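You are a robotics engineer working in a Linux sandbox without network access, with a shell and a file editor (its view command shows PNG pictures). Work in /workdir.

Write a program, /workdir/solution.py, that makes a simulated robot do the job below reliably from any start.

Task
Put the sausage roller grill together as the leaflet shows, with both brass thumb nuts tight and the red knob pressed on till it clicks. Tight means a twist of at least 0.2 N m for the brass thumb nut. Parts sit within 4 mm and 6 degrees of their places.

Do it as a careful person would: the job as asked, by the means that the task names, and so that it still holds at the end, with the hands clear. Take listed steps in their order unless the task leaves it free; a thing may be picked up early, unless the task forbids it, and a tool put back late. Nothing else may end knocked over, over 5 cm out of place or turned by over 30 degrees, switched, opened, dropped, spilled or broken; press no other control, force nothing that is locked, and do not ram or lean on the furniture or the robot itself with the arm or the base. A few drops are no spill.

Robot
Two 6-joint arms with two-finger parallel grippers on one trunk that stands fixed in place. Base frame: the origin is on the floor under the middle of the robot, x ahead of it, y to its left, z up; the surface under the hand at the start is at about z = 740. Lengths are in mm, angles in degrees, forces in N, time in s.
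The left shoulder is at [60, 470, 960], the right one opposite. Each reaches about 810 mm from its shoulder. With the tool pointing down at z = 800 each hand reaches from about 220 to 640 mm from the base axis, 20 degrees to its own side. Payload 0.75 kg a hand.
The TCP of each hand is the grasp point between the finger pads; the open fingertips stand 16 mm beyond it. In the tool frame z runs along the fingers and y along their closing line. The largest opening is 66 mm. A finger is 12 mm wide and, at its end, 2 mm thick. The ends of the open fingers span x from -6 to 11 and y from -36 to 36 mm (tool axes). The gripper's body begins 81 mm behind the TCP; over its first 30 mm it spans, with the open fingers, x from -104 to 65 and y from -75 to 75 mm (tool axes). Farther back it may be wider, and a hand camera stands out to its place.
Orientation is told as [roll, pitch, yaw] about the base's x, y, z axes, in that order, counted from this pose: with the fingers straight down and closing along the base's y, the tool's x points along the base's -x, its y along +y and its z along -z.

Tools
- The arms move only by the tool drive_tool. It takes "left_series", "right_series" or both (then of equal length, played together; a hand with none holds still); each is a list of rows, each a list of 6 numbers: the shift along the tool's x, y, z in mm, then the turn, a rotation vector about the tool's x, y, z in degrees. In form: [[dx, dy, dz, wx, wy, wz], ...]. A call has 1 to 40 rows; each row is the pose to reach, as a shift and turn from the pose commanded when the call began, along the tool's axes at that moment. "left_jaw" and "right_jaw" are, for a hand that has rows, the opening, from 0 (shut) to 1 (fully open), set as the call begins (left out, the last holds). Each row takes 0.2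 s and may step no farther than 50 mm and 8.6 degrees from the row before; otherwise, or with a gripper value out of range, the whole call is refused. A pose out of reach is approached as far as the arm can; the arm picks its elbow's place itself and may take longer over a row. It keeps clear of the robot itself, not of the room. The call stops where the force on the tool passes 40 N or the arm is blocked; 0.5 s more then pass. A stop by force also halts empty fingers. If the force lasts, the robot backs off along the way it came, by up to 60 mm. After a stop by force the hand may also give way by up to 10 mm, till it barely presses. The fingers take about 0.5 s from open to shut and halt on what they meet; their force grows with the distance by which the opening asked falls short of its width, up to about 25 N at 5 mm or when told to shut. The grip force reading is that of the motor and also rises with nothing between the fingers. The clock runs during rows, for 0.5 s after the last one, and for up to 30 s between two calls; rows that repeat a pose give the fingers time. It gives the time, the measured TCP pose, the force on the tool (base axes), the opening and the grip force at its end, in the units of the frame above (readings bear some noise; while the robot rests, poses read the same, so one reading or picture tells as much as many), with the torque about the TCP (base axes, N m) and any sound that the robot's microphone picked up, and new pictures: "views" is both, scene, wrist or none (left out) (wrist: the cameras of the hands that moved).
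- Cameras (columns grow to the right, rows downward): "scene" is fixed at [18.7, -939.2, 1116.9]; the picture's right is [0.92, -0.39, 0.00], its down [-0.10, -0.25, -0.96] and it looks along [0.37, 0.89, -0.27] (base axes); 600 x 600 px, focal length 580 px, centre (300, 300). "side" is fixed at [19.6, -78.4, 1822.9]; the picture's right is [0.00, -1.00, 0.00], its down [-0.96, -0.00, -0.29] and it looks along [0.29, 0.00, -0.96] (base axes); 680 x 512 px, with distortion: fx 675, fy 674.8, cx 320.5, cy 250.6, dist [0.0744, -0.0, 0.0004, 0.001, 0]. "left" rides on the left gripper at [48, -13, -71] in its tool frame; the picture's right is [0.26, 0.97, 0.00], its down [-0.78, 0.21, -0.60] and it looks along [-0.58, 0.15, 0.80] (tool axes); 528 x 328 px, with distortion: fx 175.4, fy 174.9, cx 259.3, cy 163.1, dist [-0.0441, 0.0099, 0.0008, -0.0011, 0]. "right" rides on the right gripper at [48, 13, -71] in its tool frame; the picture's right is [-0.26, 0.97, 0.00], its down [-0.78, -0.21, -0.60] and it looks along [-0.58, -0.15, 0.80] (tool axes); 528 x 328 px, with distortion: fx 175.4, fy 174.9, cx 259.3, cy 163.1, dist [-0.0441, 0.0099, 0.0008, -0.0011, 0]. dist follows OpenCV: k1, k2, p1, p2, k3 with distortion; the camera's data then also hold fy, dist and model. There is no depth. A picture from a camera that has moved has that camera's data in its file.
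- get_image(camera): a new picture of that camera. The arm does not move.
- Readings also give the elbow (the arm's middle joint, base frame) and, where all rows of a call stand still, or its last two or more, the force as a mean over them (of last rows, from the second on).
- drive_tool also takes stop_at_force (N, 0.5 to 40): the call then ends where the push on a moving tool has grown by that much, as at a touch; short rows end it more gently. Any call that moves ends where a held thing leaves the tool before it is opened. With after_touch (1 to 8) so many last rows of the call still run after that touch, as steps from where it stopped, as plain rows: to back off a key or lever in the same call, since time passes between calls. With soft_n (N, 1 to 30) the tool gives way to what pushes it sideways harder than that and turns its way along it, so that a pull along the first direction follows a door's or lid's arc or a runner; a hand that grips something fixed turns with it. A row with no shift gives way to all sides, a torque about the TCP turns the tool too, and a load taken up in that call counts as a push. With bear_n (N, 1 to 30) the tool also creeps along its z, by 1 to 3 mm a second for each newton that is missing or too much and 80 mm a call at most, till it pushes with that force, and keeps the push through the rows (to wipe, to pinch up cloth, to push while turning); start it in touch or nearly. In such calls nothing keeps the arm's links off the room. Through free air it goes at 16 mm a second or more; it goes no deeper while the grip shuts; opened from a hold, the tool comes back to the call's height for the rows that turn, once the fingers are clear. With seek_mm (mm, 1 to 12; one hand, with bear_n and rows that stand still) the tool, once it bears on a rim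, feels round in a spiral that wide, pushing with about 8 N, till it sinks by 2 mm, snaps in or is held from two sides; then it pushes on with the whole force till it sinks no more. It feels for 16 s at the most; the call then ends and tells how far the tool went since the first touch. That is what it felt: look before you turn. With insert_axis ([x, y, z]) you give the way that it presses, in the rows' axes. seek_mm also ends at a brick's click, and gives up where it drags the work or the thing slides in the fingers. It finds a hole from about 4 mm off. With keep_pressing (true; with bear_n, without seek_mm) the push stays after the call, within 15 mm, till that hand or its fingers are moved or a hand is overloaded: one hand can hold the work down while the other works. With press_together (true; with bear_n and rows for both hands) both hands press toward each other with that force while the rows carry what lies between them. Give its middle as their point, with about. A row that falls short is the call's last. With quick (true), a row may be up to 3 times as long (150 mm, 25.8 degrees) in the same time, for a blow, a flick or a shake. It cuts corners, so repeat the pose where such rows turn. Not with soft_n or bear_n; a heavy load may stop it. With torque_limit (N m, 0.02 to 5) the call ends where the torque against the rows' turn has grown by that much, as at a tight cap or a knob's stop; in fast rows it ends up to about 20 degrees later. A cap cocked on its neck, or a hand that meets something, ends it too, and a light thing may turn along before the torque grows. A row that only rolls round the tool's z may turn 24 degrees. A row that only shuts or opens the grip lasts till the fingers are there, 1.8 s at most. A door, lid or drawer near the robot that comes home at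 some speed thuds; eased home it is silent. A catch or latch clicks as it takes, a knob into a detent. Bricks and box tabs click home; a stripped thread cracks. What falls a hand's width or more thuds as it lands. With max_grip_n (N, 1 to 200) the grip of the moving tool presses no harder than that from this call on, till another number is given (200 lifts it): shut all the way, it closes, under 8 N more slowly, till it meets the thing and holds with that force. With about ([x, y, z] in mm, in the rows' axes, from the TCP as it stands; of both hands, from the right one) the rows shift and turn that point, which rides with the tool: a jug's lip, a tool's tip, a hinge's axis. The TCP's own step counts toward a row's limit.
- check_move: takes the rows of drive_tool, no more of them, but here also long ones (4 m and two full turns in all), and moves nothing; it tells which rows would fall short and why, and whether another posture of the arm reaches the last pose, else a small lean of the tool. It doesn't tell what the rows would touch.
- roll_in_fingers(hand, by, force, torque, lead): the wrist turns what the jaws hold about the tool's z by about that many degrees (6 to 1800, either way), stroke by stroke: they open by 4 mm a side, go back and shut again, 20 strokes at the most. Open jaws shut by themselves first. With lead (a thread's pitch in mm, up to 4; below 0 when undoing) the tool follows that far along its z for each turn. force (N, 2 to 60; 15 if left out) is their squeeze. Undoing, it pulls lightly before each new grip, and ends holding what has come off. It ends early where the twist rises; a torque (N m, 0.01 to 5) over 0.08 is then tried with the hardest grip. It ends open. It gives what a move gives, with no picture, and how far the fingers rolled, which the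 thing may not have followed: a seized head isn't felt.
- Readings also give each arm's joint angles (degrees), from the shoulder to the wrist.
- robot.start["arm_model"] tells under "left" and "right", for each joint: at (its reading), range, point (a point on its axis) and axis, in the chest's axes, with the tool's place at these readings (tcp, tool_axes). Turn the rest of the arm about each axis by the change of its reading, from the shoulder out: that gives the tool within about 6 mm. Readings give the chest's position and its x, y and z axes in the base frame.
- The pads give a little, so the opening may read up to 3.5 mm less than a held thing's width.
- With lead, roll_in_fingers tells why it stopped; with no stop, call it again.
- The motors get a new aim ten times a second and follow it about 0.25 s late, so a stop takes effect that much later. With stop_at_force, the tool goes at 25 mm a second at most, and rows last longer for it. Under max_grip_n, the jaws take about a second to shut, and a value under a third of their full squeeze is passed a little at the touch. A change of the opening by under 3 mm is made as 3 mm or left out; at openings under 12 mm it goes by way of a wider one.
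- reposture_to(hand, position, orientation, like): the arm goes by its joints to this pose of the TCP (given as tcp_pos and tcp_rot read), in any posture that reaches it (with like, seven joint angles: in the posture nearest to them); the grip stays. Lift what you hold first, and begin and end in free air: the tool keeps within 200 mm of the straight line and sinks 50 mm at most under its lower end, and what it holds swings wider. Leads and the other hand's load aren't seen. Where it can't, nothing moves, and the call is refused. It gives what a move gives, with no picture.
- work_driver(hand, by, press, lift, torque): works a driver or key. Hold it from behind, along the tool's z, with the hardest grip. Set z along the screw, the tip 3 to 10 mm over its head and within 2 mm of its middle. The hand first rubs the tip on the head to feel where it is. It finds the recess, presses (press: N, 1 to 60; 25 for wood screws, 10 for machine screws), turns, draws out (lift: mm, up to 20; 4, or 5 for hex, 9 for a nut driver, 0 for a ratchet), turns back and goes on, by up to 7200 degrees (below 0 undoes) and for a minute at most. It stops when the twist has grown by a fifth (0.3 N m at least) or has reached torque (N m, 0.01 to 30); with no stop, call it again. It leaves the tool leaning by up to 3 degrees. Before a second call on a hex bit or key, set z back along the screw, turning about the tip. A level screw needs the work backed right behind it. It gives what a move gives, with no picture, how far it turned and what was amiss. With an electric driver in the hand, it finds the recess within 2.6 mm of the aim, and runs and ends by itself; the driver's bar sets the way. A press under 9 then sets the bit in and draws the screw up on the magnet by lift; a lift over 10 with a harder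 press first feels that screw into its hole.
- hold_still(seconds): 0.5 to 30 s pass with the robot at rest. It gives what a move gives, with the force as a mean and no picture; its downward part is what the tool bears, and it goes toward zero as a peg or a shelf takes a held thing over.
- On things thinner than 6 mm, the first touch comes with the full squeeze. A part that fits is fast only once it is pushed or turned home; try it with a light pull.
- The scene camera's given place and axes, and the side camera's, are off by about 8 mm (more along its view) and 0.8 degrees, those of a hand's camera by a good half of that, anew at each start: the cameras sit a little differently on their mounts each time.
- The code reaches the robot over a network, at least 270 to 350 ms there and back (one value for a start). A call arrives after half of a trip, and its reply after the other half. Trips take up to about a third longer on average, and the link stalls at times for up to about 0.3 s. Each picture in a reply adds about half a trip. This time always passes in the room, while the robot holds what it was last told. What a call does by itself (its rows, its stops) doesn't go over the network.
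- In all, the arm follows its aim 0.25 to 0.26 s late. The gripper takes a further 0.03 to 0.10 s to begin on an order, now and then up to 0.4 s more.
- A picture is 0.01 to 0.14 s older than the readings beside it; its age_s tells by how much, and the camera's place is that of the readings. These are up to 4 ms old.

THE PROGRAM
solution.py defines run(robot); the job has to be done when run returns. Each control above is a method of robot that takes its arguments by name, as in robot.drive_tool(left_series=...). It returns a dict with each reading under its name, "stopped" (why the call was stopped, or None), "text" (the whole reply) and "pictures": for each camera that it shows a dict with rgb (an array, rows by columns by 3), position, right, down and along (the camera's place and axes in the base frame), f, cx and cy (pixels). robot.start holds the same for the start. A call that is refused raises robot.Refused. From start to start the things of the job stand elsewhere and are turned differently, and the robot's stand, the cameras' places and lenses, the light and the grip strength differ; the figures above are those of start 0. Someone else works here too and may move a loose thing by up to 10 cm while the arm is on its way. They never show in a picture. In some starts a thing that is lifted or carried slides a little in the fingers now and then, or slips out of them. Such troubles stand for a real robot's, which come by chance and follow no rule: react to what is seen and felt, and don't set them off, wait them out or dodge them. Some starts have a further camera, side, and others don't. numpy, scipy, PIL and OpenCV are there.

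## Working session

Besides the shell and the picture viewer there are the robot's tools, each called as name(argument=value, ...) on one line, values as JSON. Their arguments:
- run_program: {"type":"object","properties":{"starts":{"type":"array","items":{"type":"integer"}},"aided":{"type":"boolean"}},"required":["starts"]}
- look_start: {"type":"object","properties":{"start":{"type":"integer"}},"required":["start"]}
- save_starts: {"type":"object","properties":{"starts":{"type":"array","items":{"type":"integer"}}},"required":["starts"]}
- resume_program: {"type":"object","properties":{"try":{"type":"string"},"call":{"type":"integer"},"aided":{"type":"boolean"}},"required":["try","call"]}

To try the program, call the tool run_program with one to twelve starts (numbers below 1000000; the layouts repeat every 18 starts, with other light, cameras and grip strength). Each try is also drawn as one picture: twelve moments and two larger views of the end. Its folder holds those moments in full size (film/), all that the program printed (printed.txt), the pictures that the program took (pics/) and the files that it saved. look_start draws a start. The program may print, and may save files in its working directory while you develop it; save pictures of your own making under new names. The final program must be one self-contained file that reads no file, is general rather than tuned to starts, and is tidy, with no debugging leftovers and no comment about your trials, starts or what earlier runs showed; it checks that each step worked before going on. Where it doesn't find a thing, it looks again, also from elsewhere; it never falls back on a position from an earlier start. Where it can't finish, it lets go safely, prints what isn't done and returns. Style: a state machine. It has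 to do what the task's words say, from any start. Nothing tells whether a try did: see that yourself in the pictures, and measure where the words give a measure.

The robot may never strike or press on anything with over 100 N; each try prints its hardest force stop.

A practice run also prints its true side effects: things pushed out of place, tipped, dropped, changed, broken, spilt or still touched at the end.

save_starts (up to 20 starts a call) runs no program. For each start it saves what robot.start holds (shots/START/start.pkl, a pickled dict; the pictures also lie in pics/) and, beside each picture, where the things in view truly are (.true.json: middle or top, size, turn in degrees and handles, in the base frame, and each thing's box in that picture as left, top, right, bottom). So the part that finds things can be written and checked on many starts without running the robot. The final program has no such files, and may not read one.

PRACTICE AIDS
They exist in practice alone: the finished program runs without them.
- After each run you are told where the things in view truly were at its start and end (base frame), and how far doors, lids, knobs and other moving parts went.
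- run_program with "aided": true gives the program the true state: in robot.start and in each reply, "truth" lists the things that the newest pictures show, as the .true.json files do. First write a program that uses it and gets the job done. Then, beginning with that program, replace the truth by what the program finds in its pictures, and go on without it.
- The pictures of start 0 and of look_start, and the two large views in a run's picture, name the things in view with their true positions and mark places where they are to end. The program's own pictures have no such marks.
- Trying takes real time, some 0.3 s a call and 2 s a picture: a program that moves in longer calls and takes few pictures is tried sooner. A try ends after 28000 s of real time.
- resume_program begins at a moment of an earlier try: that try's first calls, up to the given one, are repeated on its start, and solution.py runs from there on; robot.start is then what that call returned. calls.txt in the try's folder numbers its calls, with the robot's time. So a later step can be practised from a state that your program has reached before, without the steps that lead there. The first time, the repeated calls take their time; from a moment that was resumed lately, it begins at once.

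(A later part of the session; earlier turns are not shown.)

View /workdir/tmp/a.png

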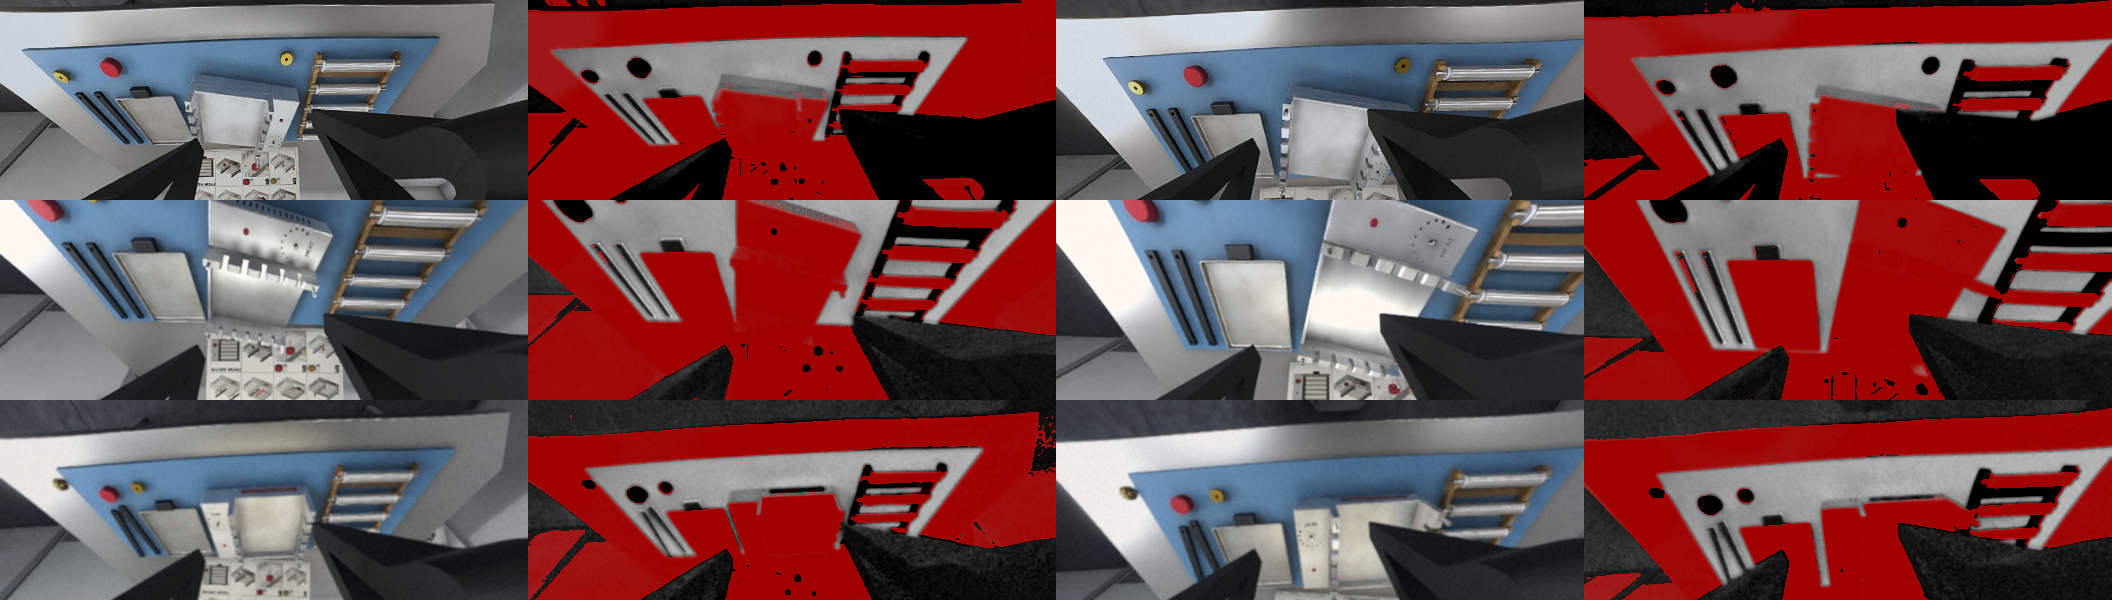

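```bash
cd /workdir && ls -la . src dev && wc -l src/*.py
```

```text
.:
total 60
drwxr-xr-x 10 agent agent 4096 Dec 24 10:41 .
drwxr-xr-x 22 root  root  4096 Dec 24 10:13 ..
drwxr-xr-x  2 agent agent 4096 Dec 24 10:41 __pycache__
drwxr-xr-x  3 agent agent 4096 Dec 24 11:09 dev
-rw-r--r--  1 agent agent  917 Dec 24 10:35 lst.py
-rw-r--r--  1 agent agent  782 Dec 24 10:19 mont.py
drwxr-xr-x  2 agent agent 4096 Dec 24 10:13 pics
drwxr-xr-x 24 agent agent 4096 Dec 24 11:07 runs
drwxr-xr-x 20 agent agent 4096 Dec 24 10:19 shots
-rw-r--r--  1 agent agent  396 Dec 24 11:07 solution.py
drwxr-xr-x  2 agent agent 4096 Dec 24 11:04 src
drwxr-xr-x  3 agent agent 4096 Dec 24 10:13 start0
drwxr-xr-x  2 agent agent 4096 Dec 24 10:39 tmp
-rw-r--r--  1 agent agent 1001 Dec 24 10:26 zoom.py

dev:
total 84
drwxr-xr-x  3 agent agent 4096 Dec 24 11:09 .
drwxr-xr-x 10 agent agent 4096 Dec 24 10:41 ..
-rw-r--r--  1 agent agent 1808 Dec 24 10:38 G.json
drwxr-xr-x  2 agent agent 4096 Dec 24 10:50 __pycache__
-rw-r--r--  1 agent agent 2922 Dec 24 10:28 ba0.py
-rw-r--r--  1 agent agent 2047 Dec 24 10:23 base0.py
-rw-r--r--  1 agent agent 2626 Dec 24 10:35 cal1.py
-rw-r--r--  1 agent agent 4348 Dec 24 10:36 cal2.py
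-rw-r--r--  1 agent agent 2261 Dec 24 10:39 em.py
-rw-r--r--  1 agent agent  816 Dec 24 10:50 env.py
-rw-r--r--  1 agent agent 3390 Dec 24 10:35 fing.py
-rw-r--r--  1 agent agent 1134 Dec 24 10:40 fr.py
-rw-r--r--  1 agent agent 1564 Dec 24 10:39 kin.py
-rw-r--r--  1 agent agent 4627 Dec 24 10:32 parts.py
-rw-r--r--  1 agent agent  720 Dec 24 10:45 plot.py
-rw-r--r--  1 agent agent 1256 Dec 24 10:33 t1.py
-rw-r--r--  1 agent agent  396 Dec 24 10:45 t2.py
-rw-r--r--  1 agent agent 1752 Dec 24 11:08 t3.py
-rw-r--r--  1 agent agent 1407 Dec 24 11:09 t4.py

src:
total 64
drwxr-xr-x  2 agent agent  4096 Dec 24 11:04 .
drwxr-xr-x 10 agent agent  4096 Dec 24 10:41 ..
-rw-r--r--  1 agent agent  2644 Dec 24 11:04 a_geometry.py
-rw-r--r--  1 agent agent  4997 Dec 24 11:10 b_shapes.py
-rw-r--r--  1 agent agent 10818 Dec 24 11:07 c_picture.py
-rw-r--r--  1 agent agent  7076 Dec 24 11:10 d_parts.py
-rw-r--r--  1 agent agent  7788 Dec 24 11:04 e_arm.py
-rw-r--r--  1 agent agent 14198 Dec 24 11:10 f_world.py
   98 src/a_geometry.py
  101 src/b_shapes.py
  184 src/c_picture.py
  153 src/d_parts.py
  155 src/e_arm.py
  267 src/f_world.py
  958 total
```

```bash
cd /workdir && cat src/a_geometry.py src/b_shapes.py src/c_picture.py
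```

```text
"""Puts the sausage roller grill together: pan, five rollers, two keeper bars, two thumb nuts, knob.

The hand cameras match edge models of the parts to every picture. One filter keeps the poses of the
parts and the errors of the arms, so all moves are planned in true coordinates. Units: mm and degrees.
"""
import functools
import itertools

import cv2
import numpy as np
from scipy.spatial import ConvexHull
from scipy.spatial.transform import Rotation

# ---------------------------------------------------------------- geometry

X, Y, Z = np.eye(3)
DOWN = np.diag([-1.0, 1.0, -1.0])
RAD = np.pi / 180


def unit(v):
    v = np.asarray(v, float)
    return v / np.maximum(np.linalg.norm(v, axis=-1, keepdims=True), 1e-12)


def norm(v):
    return float(np.linalg.norm(v))


def turn(vector):
    """The rotation matrix of a rotation vector."""
    return cv2.Rodrigues(np.asarray(vector, float) * RAD)[0]


def turn_vector(rotation):
    return Rotation.from_matrix(rotation[:3, :3]).as_rotvec(degrees=True)


def frame(position=(0, 0, 0), rotation=None):
    pose = np.eye(4)
    pose[:3, 3] = position
    if rotation is not None:
        pose[:3, :3] = rotation
    return pose


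def flat(x, y, z, yaw=0.0):
    return frame((x, y, z), turn(yaw * Z))


def inverse(pose):
    return frame(-pose[:3, :3].T @ pose[:3, 3], pose[:3, :3].T)


def apply(pose, points):
    return np.asarray(points, float) @ pose[:3, :3].T + pose[:3, 3]


def shifted(pose, shift):
    return frame(pose[:3, 3] + shift, pose[:3, :3])


def nudged(pose, twist):
    """The pose after a shift and a turn about its own origin, both along the outer axes."""
    return frame(pose[:3, 3] + twist[:3], turn(twist[3:]) @ pose[:3, :3])


def difference(pose, start):
    """The twist with which nudged() takes start to pose."""
    return np.r_[pose[:3, 3] - start[:3, 3], turn_vector(pose[:3, :3] @ start[:3, :3].T)]


def yaw_of(pose):
    return float(np.degrees(np.arctan2(pose[1, 0], pose[0, 0])))


def heading(angle):
    return np.array([np.cos(angle * RAD), np.sin(angle * RAD), 0.0])


def wrap(angle):
    return (angle + 180) % 360 - 180


def angle_between(a, b):
    return float(np.degrees(np.arccos(np.clip(unit(a) @ unit(b), -1, 1))))


def swing(a, b):
    """The least rotation that takes direction a to direction b."""
    axis = np.cross(a, b)
    return turn((unit(axis) if norm(axis) > 1e-9 else across(a)[0]) * angle_between(a, b))


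def across(axis):
    """Two unit vectors at right angles to the axis and to each other."""
    first = unit(np.cross(X if abs(unit(axis)[0]) < 0.9 else Y, axis))
    return first, np.cross(unit(axis), first)


# ---------------------------------------------------------------- shapes

NOTHING, STEEL, BLUE, BLACK, BRASS, RED, WOOD, INK = range(8)
COLOURS = np.array([[140, 140, 140], [150, 150, 150], [70, 112, 160], [42, 42, 44], [170, 130, 35],
                    [170, 45, 55], [115, 82, 48], [14, 14, 14]], float)
BORDER, DARK_LINE = 0, 1


class Shape:
    """Convex solids, and the edges, rods and printed marks that a camera can see on them."""

    def __init__(self):
        self.solids, self.curves, self.rods, self.dots = [], [], [], []

    def solid(self, corners, material):
        corners = np.asarray(corners, float)
        planes = np.unique(ConvexHull(corners).equations.round(7), axis=0)
        middle = (corners.min(0) + corners.max(0)) / 2
        self.solids.append((planes, material, middle, np.linalg.norm(corners - middle, axis=1).max()))

    def line(self, a, b, kind=BORDER, inside=NOTHING, step=1.5):
        a, b = np.asarray(a, float), np.asarray(b, float)
        count = max(1, int(norm(b - a) / step + 0.37))
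        share = (np.arange(count)[:, None] + 0.5) / count
        self.curves.append((a + share * (b - a), np.tile((b - a) / count, (count, 1)), kind, inside))

    def loop(self, corners, inside=NOTHING):
        for a, b in zip(corners, np.roll(corners, -1, axis=0)):
            self.line(a, b, inside=inside)

    def ring(self, centre, axis, radius, inside=NOTHING, count=32):
        u, v = across(axis)
        angle = np.arange(count)[:, None] * 2 * np.pi / count
        along = (v * np.cos(angle) - u * np.sin(angle)) * radius * 2 * np.pi / count
        self.curves.append((centre + radius * (u * np.cos(angle) + v * np.sin(angle)), along, BORDER, inside))

    def prism(self, base, shift, material, edges=True):
        base = np.asarray(base, float)
        self.solid(np.r_[base, base + shift], material)
        if edges:
            self.loop(base)
            self.loop(base + shift)
            for corner in base:
                self.line(corner, corner + shift)

    def box(self, xs, ys, zs, material, edges=True):
        base = [(xs[0], ys[0], zs[0]), (xs[1], ys[0], zs[0]), (xs[1], ys[1], zs[0]), (xs[0], ys[1], zs[0])]
        self.prism(base, (zs[1] - zs[0]) * Z, material, edges)

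    def rod(self, a, b, radius, material, rings=(True, True)):
        a, b = np.asarray(a, float), np.asarray(b, float)
        u, v = across(b - a)
        angle = np.arange(16)[:, None] * np.pi / 8
        self.prism(a + radius * (u * np.cos(angle) + v * np.sin(angle)), b - a, material, edges=False)
        self.rods.append((a, b, radius))
        for end in itertools.compress((a, b), rings):
            self.ring(end, b - a, radius, count=48 if radius > 10 else 16)

    def finish(self):
        self.points = np.concatenate([c[0] for c in self.curves])
        self.steps = np.concatenate([c[1] for c in self.curves])
        self.kinds = np.concatenate([np.full(len(c[0]), c[2]) for c in self.curves])
        self.insides = np.concatenate([np.full(len(c[0]), c[3]) for c in self.curves])
        return self

    def outline(self, eye):
        """Points on all edges as seen from the eye, their steps, kinds and the colour to their left."""
        points, steps = [self.points], [self.steps]
        for a, b, radius in self.rods:
            axis = unit(b - a)
            toward = eye - a - axis * ((eye - a) @ axis)
            near = min(radius / max(norm(toward), 1e-6), 1.0)
            count = max(1, int(norm(b - a) / 1.5 + 0.37))
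            share = (np.arange(count)[:, None] + 0.5) / count
            for side in (-1, 1):
                out = near * unit(toward) + side * np.sqrt(1 - near ** 2) * np.cross(axis, unit(toward))
                points.append(a + share * (b - a) + radius * out)
                steps.append(np.tile((b - a) / count, (count, 1)))
        points, steps = np.concatenate(points), np.concatenate(steps)
        more = np.zeros(len(points) - len(self.points), int)
        return points, steps, np.r_[self.kinds, more], np.r_[self.insides, more]

    def cast(self, eye, rays):
        """How many ray lengths each ray goes until it meets the shape, and the material there."""
        depth, material = np.full(len(rays), np.inf), np.zeros(len(rays), int)
        lengths = (rays ** 2).sum(1)
        for planes, stuff, middle, radius in self.solids:
            offset = middle - eye
            close = np.flatnonzero(offset @ offset - (rays @ offset) ** 2 / lengths < radius ** 2)
            if not len(close):
                continue
            slope = rays[close] @ planes[:, :3].T
            slope[slope == 0] = 1e-12
            reach = -(planes[:, :3] @ eye + planes[:, 3]) / slope
            enter = np.where(slope < 0, reach, -np.inf).max(1)
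            leave = np.where(slope > 0, reach, np.inf).min(1)
            hit = (enter < leave) & (enter > 0) & (enter < depth[close])
            depth[close[hit]], material[close[hit]] = enter[hit], stuff
        return depth, material


# ---------------------------------------------------------------- pictures and edge matching

OPPONENT = np.array([[1 / 3, 1 / 3, 1 / 3], [-1, 0, 1], [-0.5, 1, -0.5]])
OPPONENT_SPREAD = np.array([0.55, 0.16, 0.12])
PEAKS = 4


class Picture:
    """One picture, its lens and the camera pose that came with it."""

    def __init__(self, data):
        self.rgb = np.asarray(data["rgb"], np.float32)[..., :3]
        self.height, self.width = self.rgb.shape[:2]
        self.focal = np.array([data["f"], data.get("fy", data["f"])], float)
        self.centre = np.array([data["cx"], data["cy"]], float) - 0.5
        self.dist = np.array(data.get("dist", np.zeros(5)), float)
        left, _, right = np.linalg.svd(np.c_[data["right"], data["down"], data["along"]])
        self.given = frame(data["position"], left @ right)
        level = self.rgb.mean(2)
        grey = (np.ptp(self.rgb, axis=2) < 0.25 * level) & (level > 50) & (self.rgb.max(2) < 245)
        if grey.sum() > 2000:
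            cast = np.median(self.rgb[grey] / level[grey, None], axis=0)
            self.rgb = self.rgb / cast.astype(np.float32)
        smooth = cv2.GaussianBlur(self.rgb @ OPPONENT.T.astype(np.float32), (0, 0), 0.7)
        self.level = cv2.GaussianBlur(smooth[..., 0], (0, 0), 2.5) + 15
        self.opponent = smooth
        self.slope = [cv2.Sobel(smooth, cv2.CV_32F, dx, 1 - dx, ksize=3, scale=1 / 8) / self.level[..., None]
                      for dx in (1, 0)]

    def project(self, points):
        """The pixels of points given in the camera's frame."""
        x, y = (points[..., :2] / np.maximum(points[..., 2:], 1e-3)).T
        k1, k2, p1, p2, k3 = self.dist
        r2 = np.minimum(x * x + y * y, 9.0)
        gain = 1 + r2 * (k1 + r2 * (k2 + r2 * k3))
        bent = np.array([x * gain + 2 * p1 * x * y + p2 * (r2 + 2 * x * x),
                         y * gain + 2 * p2 * x * y + p1 * (r2 + 2 * y * y)]).T
        return bent * self.focal + self.centre

    def rays(self, pixels):
        """The directions of pixels in the camera's frame."""
        pixels = np.atleast_2d(pixels).astype(float)
        rays = np.c_[(pixels - self.centre) / self.focal, np.ones(len(pixels))]
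        for _ in range(8):
            rays[:, :2] += (pixels - self.project(rays)) / self.focal
        return rays

    def shows(self, pixels, border=3):
        return ((pixels > border) & (pixels < [self.width - 1 - border, self.height - 1 - border])).all(-1)

    def looks_like(self, material):
        """Which pixels could show a material."""
        level = self.opponent[..., 0]
        tint = self.opponent[..., 1:] / (level[..., None] + 15) / [0.25, 0.1]
        coloured = np.array([BLUE, BRASS, RED, WOOD])
        strength = tint @ unit(COLOURS[coloured] @ OPPONENT[1:].T / [0.25, 0.1]).T
        if material in coloured:
            return (coloured[strength.argmax(-1)] == material) & (strength.max(-1) > (0.9 if material == BLUE else 1.3))
        board = level[strength[..., 0] > 2]
        board = np.median(board) if len(board) > 500 else 0.8 * np.median(level)
        if material == BLACK:
            return (level < 0.95 * board) & (strength.max(-1) < 1.6)
        return (level > 0.75 * board) & (strength.max(-1) < 1.1)

    @staticmethod
    def read(image, pixels):
        return cv2.remap(image, pixels.astype(np.float32), None, cv2.INTER_LINEAR, borderMode=cv2.BORDER_REPLICATE)


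def cast_all(things, eye, rays):
    """Depth, material and index of the first of the (shape, pose) pairs that each ray meets."""
    depth, material, owner = np.full(len(rays), np.inf), np.zeros(len(rays), int), np.full(len(rays), -1)
    for index, (shape, pose) in enumerate(things):
        local = inverse(pose)
        near, stuff = shape.cast(apply(local, eye), rays @ local[:3, :3].T)
        nearer = near < depth
        depth[nearer], material[nearer], owner[nearer] = near[nearer], stuff[nearer], index
    return depth, material, owner


class Edges:
    """The model edges that a camera should see, each with the picture's edges that lie near it."""

    def __init__(self, picture, camera, things, wanted, spacing=4.0):
        eye, view = camera[:3, 3], inverse(camera)
        rows = []
        for index in wanted:
            shape, pose = things[index]
            points, steps, kinds, insides = shape.outline(apply(inverse(pose), eye))
            points, steps = apply(pose, points), steps @ pose[:3, :3].T
            local = apply(view, points)
            pixels = picture.project(local)
            along = picture.project(local + 0.01 * steps @ view[:3, :3].T) * 100 - pixels * 100
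            length = np.linalg.norm(along, axis=1)
            keep = (local[:, 2] > 8) & picture.shows(pixels) & (length > 0.05)
            keep &= (np.diff(np.cumsum(np.minimum(length, spacing) * keep) // spacing, prepend=0) > 0) | (kinds > 0)
            rows.append((points[keep], pixels[keep], unit(along[keep]), kinds[keep], insides[keep],
                         np.full(keep.sum(), index), np.flatnonzero(keep)))
        points, pixels, along, kinds, insides, owner, number = (np.concatenate(c) for c in zip(*rows))
        normals = np.c_[-along[:, 1], along[:, 0]]
        count = len(points)
        beside = picture.rays(np.r_[pixels + 1.2 * normals, pixels - 1.2 * normals]) @ camera[:3, :3].T
        depth, material, _ = cast_all(things, eye, np.r_[points - eye, beside])
        distance = np.linalg.norm(points - eye, axis=1)
        keep = (1 - depth[:count]) * distance < 0.6
        ahead, behind = material[count:2 * count], np.where(insides > 0, insides, material[2 * count:])
        self.points, self.pixels, self.normals = points[keep], pixels[keep], normals[keep]
        self.owner, self.number = owner[keep], number[keep]
        local = apply(view, self.points)
        moved = picture.project(local[:, None] + 0.01 * view[:3, :3].T[None]) if len(local) else np.zeros((0, 3, 2))
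        self.gain = ((moved - self.pixels[:, None]) * self.normals[:, None]).sum(2) * 100
        self.kinds, self.ahead, self.behind = kinds[keep], ahead[keep], behind[keep]

    def search(self, picture, reach):
        """Looks across each model edge for changes of the colours that should meet there."""
        kinds, ahead, behind = self.kinds, self.ahead, self.behind
        ticks = np.arange(-reach - 1, reach + 1.1, 0.5)
        spots = self.pixels[:, None] + ticks[None, :, None] * self.normals[:, None]
        slope_x, slope_y = (picture.read(slope, spots) for slope in picture.slope)
        nx, ny = self.normals[:, 0, None, None], self.normals[:, 1, None, None]
        over, along = slope_x * nx + slope_y * ny, slope_y * nx - slope_x * ny
        first, second = COLOURS[ahead] @ OPPONENT.T, COLOURS[behind] @ OPPONENT.T
        change = (first - second) / ((first[:, :1] + second[:, :1]) / 2 + 15)
        change[(np.minimum(ahead, behind) == NOTHING) & (np.maximum(ahead, behind) != BLACK), 0] = 0
        contrast = np.linalg.norm(change / OPPONENT_SPREAD, axis=1)
        self.telling = contrast > 1.1
        blend = change / OPPONENT_SPREAD ** 2 / np.maximum(contrast, 1e-6)[:, None] ** 2
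        signed = (np.einsum("ntc,nc->nt", over, blend) - 0.6 * np.abs(np.einsum("ntc,nc->nt", along, blend))) / 0.12
        plain = (np.hypot(over[..., 0], 0.5 * over[..., 1]) - 0.6 * np.hypot(along[..., 0], 0.5 * along[..., 1])) / 0.05
        response = np.where(self.telling[:, None], signed, plain)
        dark = kinds == DARK_LINE
        if dark.any():
            grey = picture.read(picture.opponent[..., 0], spots[dark])
            sides = np.minimum(np.roll(grey, 6, axis=1), np.roll(grey, -6, axis=1))
            depth = cv2.GaussianBlur(grey, (7, 1), 2.0, sigmaY=0)
            valley = (depth <= np.roll(depth, 1, axis=1)) & (depth < np.roll(depth, -1, axis=1))
            response[dark] = np.where(valley, (sides - grey) / (sides + 15) / 0.15, 0)
        left, middle, right = response[:, :-2], response[:, 1:-1], response[:, 2:]
        height = np.where((middle >= left) & (middle > right) & (middle > 0.12), middle, 0)
        height *= picture.shows(spots[:, 1:-1], 1)
        exact = ticks[1:-1] + 0.25 * (right - left) / np.maximum(2 * middle - left - right, 1e-6)
        if dark.any():
            left, middle, right = depth[:, :-2], depth[:, 1:-1], depth[:, 2:]
            exact[dark] = ticks[1:-1] + 0.25 * (left - right) / np.maximum(left + right - 2 * middle, 1e-6)
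        rank = np.argsort(-np.tanh(height) + np.abs(ticks[1:-1]) * 0.3 / reach * (height > 0), axis=1)[:, :PEAKS]
        self.strengths = np.tanh(np.take_along_axis(height, rank, 1)) ** 2
        self.offsets = np.take_along_axis(exact, rank, 1) * (self.strengths > 0)
        self.telling |= dark

    def jacobian(self, pivot):
        """Pixels across each edge for a twist of its point about the pivot."""
        return np.c_[self.gain, np.cross(self.points - pivot, self.gain) * RAD]

    def weigh(self, shifts, blur):
        """For edges shifted by so many pixels: the weight of each match, its offset and its score."""
        fit = self.strengths * np.exp(-0.5 * ((self.offsets - shifts[..., None]) / blur) ** 2)
        total = fit.sum(-1)
        return total / (total + 0.15), (fit * self.offsets).sum(-1) / (total + 1e-9), np.log1p(total / 0.3)

    def solve(self, jacobian, mean, covariance, blurs, starts=1, noise=2.5, rows=None):
        """The parameters that lay the model's edges best on the picture's, and the information gained."""
        worth = np.where(self.telling, 1.0, 0.6) / noise ** 2 * (1 if rows is None else rows)
        prior = np.linalg.inv(covariance)
        spread = np.random.default_rng(0).standard_normal((starts, len(mean))) @ np.linalg.cholesky(covariance).T
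        guesses = (mean + spread) * (np.arange(starts) > 0)[:, None]
        for step, blur in enumerate(blurs):
            weight, offset, score = self.weigh(guesses @ jacobian.T, blur)
            if step >= len(blurs) // 3 and len(guesses) > 6:
                best = np.argsort(-self.merit(score, worth, guesses - mean, prior))[:max(6, len(guesses) // 2)]
                guesses, weight, offset = guesses[best], weight[best], offset[best]
            weight = weight * worth / max(1.0, blur / 1.5)
            gained = np.einsum("hn,ni->hin", weight, jacobian) @ jacobian
            pull = (weight * offset) @ jacobian + prior @ mean
            guesses = np.linalg.solve(gained + prior, pull[..., None])[..., 0]
        weight, _, score = self.weigh(guesses @ jacobian.T, blurs[-1])
        best = int(np.argmax(self.merit(score, worth, guesses - mean, prior)))
        self.weight = weight[best]
        return guesses[best], gained[best]

    @staticmethod
    def merit(score, worth, away, prior):
        return score @ worth - 0.5 * ((away @ prior) * away).sum(1)
```

```bash
cd /workdir && cat src/d_parts.py src/e_arm.py
```

```text
# ---------------------------------------------------------------- the parts

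TABLE_TOP, BOARD_TOP = 740.0, 752.0
BOARD_HALF = np.array([160.0, 440.0])
BODY_HALF = np.array([100.0, 123.5])
WALLS = (-52.5, 117.5)
BAY_MIDDLE, BAY_FLOOR, SLOT_BOTTOM, WALL_TOP = 32.5, 46.0, 80.0, 108.0
SLOTS = 33.0 * np.arange(-2, 3)
STUD_X, STUD_TOP, PIN_TOP = 90.0, 131.5, 122.0
SPINDLE, BOX_TOP = np.array([-45.3, -95.0, 73.5]), 60.0
ROLLER_RADIUS, PIN_RADIUS, CRADLE_HEIGHT = 12.5, 3.5, 21.5
BAR_HEIGHT, NUT_HEIGHT, NUT_BOSS, NUT_RADIUS, KNOB_HEIGHT, KNOB_RADIUS = 10.5, 16.0, 7.0, 13.0, 21.5, 17.5
FINGERTIP, PAD_MIDDLE = 16.0, 3.0


def rectangle(half, z=0.0):
    return np.array([(-half[0], -half[1], z), (half[0], -half[1], z), (half[0], half[1], z), (-half[0], half[1], z)])


def board_shape():
    shape = Shape()
    shape.prism(rectangle(BOARD_HALF), (TABLE_TOP - BOARD_TOP) * Z, BLUE, edges=False)
    for z in (0, TABLE_TOP - BOARD_TOP):
        shape.loop(rectangle(BOARD_HALF, z))
    return shape.finish()


def body_shape():
    """x runs from the label to the back, y from the control box to the far wall."""
    shape, (deep, wide), feet = Shape(), BODY_HALF, 3.0
    box_side, bay = WALLS[0] - 6, (WALLS[0] + 6, WALLS[1] - 6)
    shape.box((-deep, deep), (box_side, wide), (feet, BAY_FLOOR), STEEL, edges=False)
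    shape.box((-deep, deep), (-wide, box_side), (feet, BOX_TOP), STEEL, edges=False)
    shape.box((deep - 6, deep), bay, (BAY_FLOOR, 69), STEEL)
    shape.loop(rectangle(BODY_HALF, feet))
    shape.loop(rectangle((deep, (wide + box_side) / 2), BOX_TOP) + (box_side - wide) / 2 * Y)
    shape.loop(rectangle((deep, (bay[1] - bay[0]) / 2), BAY_FLOOR) + BAY_MIDDLE * Y)
    for x in (-deep, deep):
        for y, low, high in ((-wide, feet, BOX_TOP), (box_side, BOX_TOP, WALL_TOP), (bay[0], BAY_FLOOR, WALL_TOP),
                             (bay[1], BAY_FLOOR, WALL_TOP), (wide, feet, WALL_TOP)):
            shape.line((x, y, low), (x, y, high))
    notch = [(-7.5, WALL_TOP), (-4.6, WALL_TOP - 3.3), (-4.6, SLOT_BOTTOM)]
    notch += [(-x, z) for x, z in reversed(notch)]
    comb = [(-deep, WALL_TOP)] + [(slot + x, z) for slot in SLOTS for x, z in notch] + [(deep, WALL_TOP)]
    for wall in WALLS:
        shape.box((-deep, deep), (wall - 6, wall + 6), (BAY_FLOOR, SLOT_BOTTOM), STEEL, edges=False)
        for tooth in np.split(np.array([(-deep, SLOT_BOTTOM), *comb, (deep, SLOT_BOTTOM)]), range(5, 34, 6)):
            shape.prism([(x, wall - 6, z) for x, z in tooth], 12 * Y, STEEL, edges=False)
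        for ((xa, za), (xb, zb)), y in itertools.product(itertools.pairwise(comb), (wall - 6, wall + 6)):
            shape.line((xa, y, za), (xb, y, zb))
        for x, z in comb:
            shape.line((x, wall - 6, z), (x, wall + 6, z))
        for x, top in ((-STUD_X, STUD_TOP), (STUD_X, PIN_TOP)):
            shape.rod((x, wall, WALL_TOP), (x, wall, top), 2.8, STEEL, (False, True))
    dial = np.r_[SPINDLE[:2], BOX_TOP]
    shape.rod(dial, SPINDLE, 2.8, STEEL, (False, True))
    shape.ring(np.array([41, -95.5, BOX_TOP + 1]), Z, 4.3, RED, 16)
    for angle in np.linspace(-117.6, 117.6, 11):
        dot = dial + 24.3 * heading(angle)
        for way in (heading(angle), heading(angle + 90)):
            shape.line(dot - 5 * way, dot + 5 * way, DARK_LINE, step=10)
    for x in np.linspace(-60, 60, 13):
        shape.line((x, -wide, 14), (x, -wide, 39.7), DARK_LINE, step=8)
    shape.loop(np.array([(-deep, 98, 9), (-deep, -34, 9), (-deep, -34, 27.3), (-deep, 98, 27.3)]), RED)
    return shape.finish()


def pan_shape():
    """The origin lies under the middle of the tray, and the handle points along -x."""
    shape, deep, wide, high = Shape(), 94.2, 77.5, 15.2
    shape.box((-deep, deep), (-wide, wide), (0, 2), STEEL, edges=False)
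    for side in (-1, 1):
        shape.box(sorted((side * deep, side * (deep - 2.5))), (-wide, wide), (0, high), STEEL, edges=False)
        shape.box((-deep, deep), sorted((side * wide, side * (wide - 2.5))), (0, high), STEEL, edges=False)
    for z in (0, high):
        corners = rectangle((deep, wide), z)
        for a, b in zip(corners, np.roll(corners, -1, axis=0)):
            shape.line(a + 5 * unit(b - a), b - 5 * unit(b - a))
    shape.box((-117.8, -deep), (-21.3, 21.3), (2, 18.4), BLACK)
    return shape.finish()


def roller_shape():
    shape = Shape()
    shape.rod(-74 * Y, 74 * Y, ROLLER_RADIUS, STEEL)
    for end in (-Y, Y):
        shape.rod(74 * end, 78 * end, 10.5, STEEL, (False, True))
        shape.rod(78 * end, 94 * end, PIN_RADIUS, STEEL, (False, True))
    return shape.finish()


def bar_shape():
    shape = Shape()
    shape.prism(rectangle((100, 7.7)), BAR_HEIGHT * Z, BLACK)
    for x in (-STUD_X, STUD_X):
        shape.ring(np.array([x, 0, BAR_HEIGHT]), Z, 3.7, INK, 20)
    return shape.finish()


def nut_shape():
    shape = Shape()
    shape.rod(NUT_BOSS * Z, NUT_HEIGHT * Z, NUT_RADIUS, BRASS)
    shape.rod(0 * Z, NUT_BOSS * Z, 7, BRASS, (True, False))
    shape.ring(NUT_HEIGHT * Z, Z, 2.6, INK, 16)
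    return shape.finish()


def knob_shape():
    shape = Shape()
    shape.rod(0 * Z, KNOB_HEIGHT * Z, KNOB_RADIUS, RED)
    return shape.finish()


def cradle_shape():
    shape = Shape()
    for rail in ((80.4, 90.5), (-90.5, -80.4)):
        shape.box((-135, 135), rail, (0, 17.2), WOOD)
        for x, side in itertools.product(1 + 58 * np.arange(-2, 3), (-1, 1)):
            shape.box(sorted((x + 3.5 * side, x + 13 * side)), rail, (17.2, 24.1), WOOD)
    for x in (-87.2, 87.2):
        shape.box((x - 8, x + 8), (-80.4, 80.4), (0, 4.6), WOOD)
    return shape.finish()


def finger_shape(side):
    """One finger in tool axes, with its pad at y = 0."""
    shape, mirror = Shape(), np.array([1, side, 1])
    far_tip, near_tip, back_tip = mirror * [(-1, 0, FINGERTIP), (8.6, 0, FINGERTIP), (8.6, 2, FINGERTIP)]
    far_root, back_root = mirror * [(-26.1, 6.8, -55), (16.9, 20.2, -25)]
    rest = mirror * [(-1, 2, FINGERTIP), (17, 4, -25), (-26.1, 20.2, -55), (20, 6.8, -45), (20, 28, -45)]
    shape.solid([far_tip, near_tip, back_tip, far_root, back_root, *rest], BLACK)
    profile = ((20, -38), (27, -45), (31, -52), (31, -62), (-28, -58), (-28, -80), (22, -80))
    shape.solid(mirror * [(x, y, z) for x, z in profile for y in (6, 28)], BLACK)
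    for a, b in ((far_tip, near_tip), (far_tip, far_root), (back_tip, back_root)):
        shape.line(a, b, step=0.8)
    return shape.finish()


def hand_shape():
    """The gripper's body and the housings on either side of it, in tool axes."""
    shape = Shape()
    shape.box((-30, 30), (-75, 75), (-115, -81), BLACK)
    shape.box((-104, 30), (-30, 30), (-200, -81), BLACK)
    shape.box((30, 65), (-35, 35), (-115, -75), BLACK)
    return shape.finish()


SHAPES = {"board": board_shape(), "body": body_shape(), "pan": pan_shape(), "roller": roller_shape(),
          "bar": bar_shape(), "nut": nut_shape(), "knob": knob_shape(), "cradle": cradle_shape()}
SEATS = [frame((1 + 58 * k, 0, CRADLE_HEIGHT)) for k in range(-2, 3)]
FINGERS, HAND = (finger_shape(-1), finger_shape(1)), hand_shape()


# ---------------------------------------------------------------- the arms

JOINT_AXES = np.array([Z, Y, Y, X, Y, X])
TOOL_AXES = np.c_[-Z, Y, X]
UPPER_ARM, FOREARM, HAND_LENGTH = 305.8, 300.0, 199.7
LINKS = np.array([0 * X, UPPER_ARM * Z, FOREARM * X, 0 * X, HAND_LENGTH * X, 0 * X])
JOINT_RANGE = np.array([(-120, 120), (-85, 79), (-76, 74), (-150, 150), (8, 123), (-171, 171)], float)


def forward(base, joints):
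    """The tool's pose, and its twist for each degree of each joint."""
    pose, origins, axes = base, [], []
    for axis, link, angle in zip(JOINT_AXES, LINKS, joints):
        origins.append(pose[:3, 3])
        axes.append(pose[:3, :3] @ axis)
        rotation = turn(axis * angle)
        pose = pose @ frame(rotation @ link, rotation)
    return pose @ frame(rotation=TOOL_AXES), np.c_[np.cross(axes, pose[:3, 3] - origins) * RAD, axes].T


def backward(base, pose):
    """The joint angles, elbow up, that bring the tool to a pose or as near as the arm is long."""
    local = inverse(base) @ pose
    wrist = apply(local, -HAND_LENGTH * Z)
    span = min(norm(wrist), UPPER_ARM + FOREARM - 0.1)
    at_shoulder = np.arccos(np.clip((span ** 2 + UPPER_ARM ** 2 - FOREARM ** 2) / (2 * span * UPPER_ARM), -1, 1))
    at_elbow = np.arccos(np.clip((UPPER_ARM ** 2 + FOREARM ** 2 - span ** 2) / (2 * UPPER_ARM * FOREARM), -1, 1))
    slew = np.arctan2(wrist[1], wrist[0]) / RAD
    lift = (np.arctan2(norm(wrist[:2]), wrist[2]) - at_shoulder) / RAD
    elbow = 90 - at_elbow / RAD
    rest = (turn(slew * Z) @ turn((lift + elbow) * Y)).T @ local[:3, :3] @ TOOL_AXES.T
    hand = np.arctan2(rest[1, 0], -rest[2, 0]), np.arccos(np.clip(rest[0, 0], -1, 1)), np.arctan2(rest[0, 1], rest[0, 2])
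    return np.r_[slew, lift, elbow, np.degrees(hand)]


def lag(joints, lean):
    """How far each joint's aim lies from the joint: its sag, and its friction, which opposes the way it leans."""
    upper, fore = joints[1] * RAD, (joints[1] + joints[2]) * RAD
    load = np.array([0, 0.6 * np.sin(upper) + 0.55 * np.cos(fore), np.cos(fore), 0, 0, 0])
    friction = np.array([0.16, 0.3, 0.15, 0.1, 0.1, 0.22]) + np.array([0, 0.5, 0.2, 0, 0, 0]) * np.abs(load)
    return lean * friction - np.array([0, 1.15, 0.55, 0, 0, 0]) * load


class Arm:
    """One arm: its readings, what is known of their errors, and moves to true poses."""

    def __init__(self, robot, name):
        self.robot, self.name = robot, name
        self.side = 1 if name == "left" else -1
        self.shoulder = frame(np.add(robot.start["chest position"], robot.start["arm_model"][name]["point"][1]))
        self.base, self.offsets, self.slack = self.shoulder, np.zeros(6), np.zeros(6)
        self.take(robot.start)
        self.lean, self.aim = np.zeros(6), self.joints
        self.picture, self.seen_from = None, self.reading
        self.mount = inverse(self.reading) @ Picture(robot.start["pictures"][name]).given

    def take(self, reply):
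        """Takes in the readings of a reply."""
        rotation = Rotation.from_euler("xyz", reply[self.name + "_tcp_rot"], degrees=True).as_matrix() @ DOWN
        self.reading = frame(reply[self.name + "_tcp_pos"], rotation)
        self.joints = backward(self.shoulder, self.reading)
        self.opening = reply[self.name + "_gripper_width"]
        self.force = np.array(reply.get(self.name + "_mean force", reply[self.name + "_contact_force"]))
        self.reply = reply

    @property
    def pose(self):
        return nudged(forward(self.base, self.joints + self.offsets)[0], self.slack)

    @property
    def camera(self):
        return self.pose @ self.mount

    def outfit(self, pose=None, opening=None):
        """The shapes and poses of the fingers and the gripper's body."""
        pose, opening = self.pose if pose is None else pose, self.opening if opening is None else opening
        return [(finger, pose @ frame(side * opening / 2 * Y)) for finger, side in zip(FINGERS, (-1, 1))] + [(HAND, pose)]

    def solve(self, pose):
        return backward(self.base, nudged(pose, -self.slack)) - self.offsets

    def margin(self, pose):
        """By how many degrees the joints keep within their ranges at a pose."""
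        joints = self.solve(pose)
        return float(np.minimum(joints - JOINT_RANGE[:, 0], JOINT_RANGE[:, 1] - joints).min())

    def route(self, pose, straight=True, speed=1.0):
        """Joint angles, one set for each row, on the way to a pose."""
        start, twist = self.pose, difference(pose, self.pose)
        goal = self.solve(pose)
        shares = np.linspace(0, 1, 25)
        if straight:
            way = np.array([self.solve(nudged(start, twist * share)) for share in shares])
        else:
            way = self.joints + shares[:, None] * (goal - self.joints)
        poses = [forward(self.base, joints)[0] for joints in way]
        steps = [difference(b, a) for a, b in itertools.pairwise(poses)]
        rows = np.cumsum([1e-9] + [max(norm(s[:3]) / 34, norm(s[3:]) / 6.5) / speed + 1e-9 for s in steps])
        ticks = np.linspace(0, rows[-1], int(rows[-1]) + 2)[1:]
        return np.array([np.interp(ticks, rows, column) for column in way.T]).T

    def aims(self, way):
        """The aims that lead the joints along a way in spite of sag and friction."""
        aims, joints = [], self.joints
        self.aim = joints + lag(joints, self.lean)
        for goal in way:
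            moves = np.abs(goal - joints) > 0.03
            self.lean, joints = np.where(moves, np.sign(goal - joints), self.lean), np.where(moves, goal, joints)
            aims.append(joints + lag(joints, self.lean))
        return aims

    def rows(self, aims):
        """The rows of one call that lead through the first aims, and the aims that are left."""
        start = last = forward(self.shoulder, self.aim)[0]
        rows, aims = [], list(aims)
        while aims and len(rows) < 36:
            self.aim = aims.pop(0)
            goal = forward(self.shoulder, self.aim)[0]
            twist = difference(goal, last)
            count = int(max(norm(twist[:3]) / 49, norm(twist[3:]) / 8.4)) + 1
            for share in np.arange(1, count + 1) / count:
                step = inverse(start) @ nudged(last, twist * share)
                rows.append(np.r_[step[:3, 3], turn_vector(step)].tolist())
            last = goal
        return rows, aims

    def drive(self, aims, jaw=None, **options):
        if jaw is not None:
            options[self.name + "_jaw"] = float(np.clip(jaw / 66, 0, 1))
        while len(aims):
            rows, aims = self.rows(aims)
            self.take(self.robot.drive_tool(**{self.name + "_series": rows}, **options))
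            if self.reply["stopped"]:
                self.aim = self.joints
                return False
        return True

    def move(self, pose, straight=True, speed=1.0, **options):
        """Goes to a true pose, and tells whether nothing stopped it."""
        return self.drive(self.aims(self.route(pose, straight, speed)), **options)

    def settle(self, pose, point=(0, 0, 0), within=0.6, tries=6):
        """Corrects what a move has left, so that a point that rides with the tool is at its place."""
        for _ in range(tries):
            here = self.pose
            miss, askew = apply(pose, point) - apply(here, point), norm(difference(pose, here)[3:]) > 0.6
            if norm(miss * [1, 1, 0.5]) < within and not askew:
                return True
            rates = forward(self.base, self.joints + self.offsets)[1]
            rates = rates[:3] + np.cross(rates[3:].T * RAD, here[:3, :3] @ point).T
            step = self.solve(pose) - self.joints if askew else np.r_[np.linalg.solve(rates[:, :3], miss), 0, 0, 0]
            self.drive(self.aims(self.joints + step * np.array([[0.5], [1]])))
        return False
```

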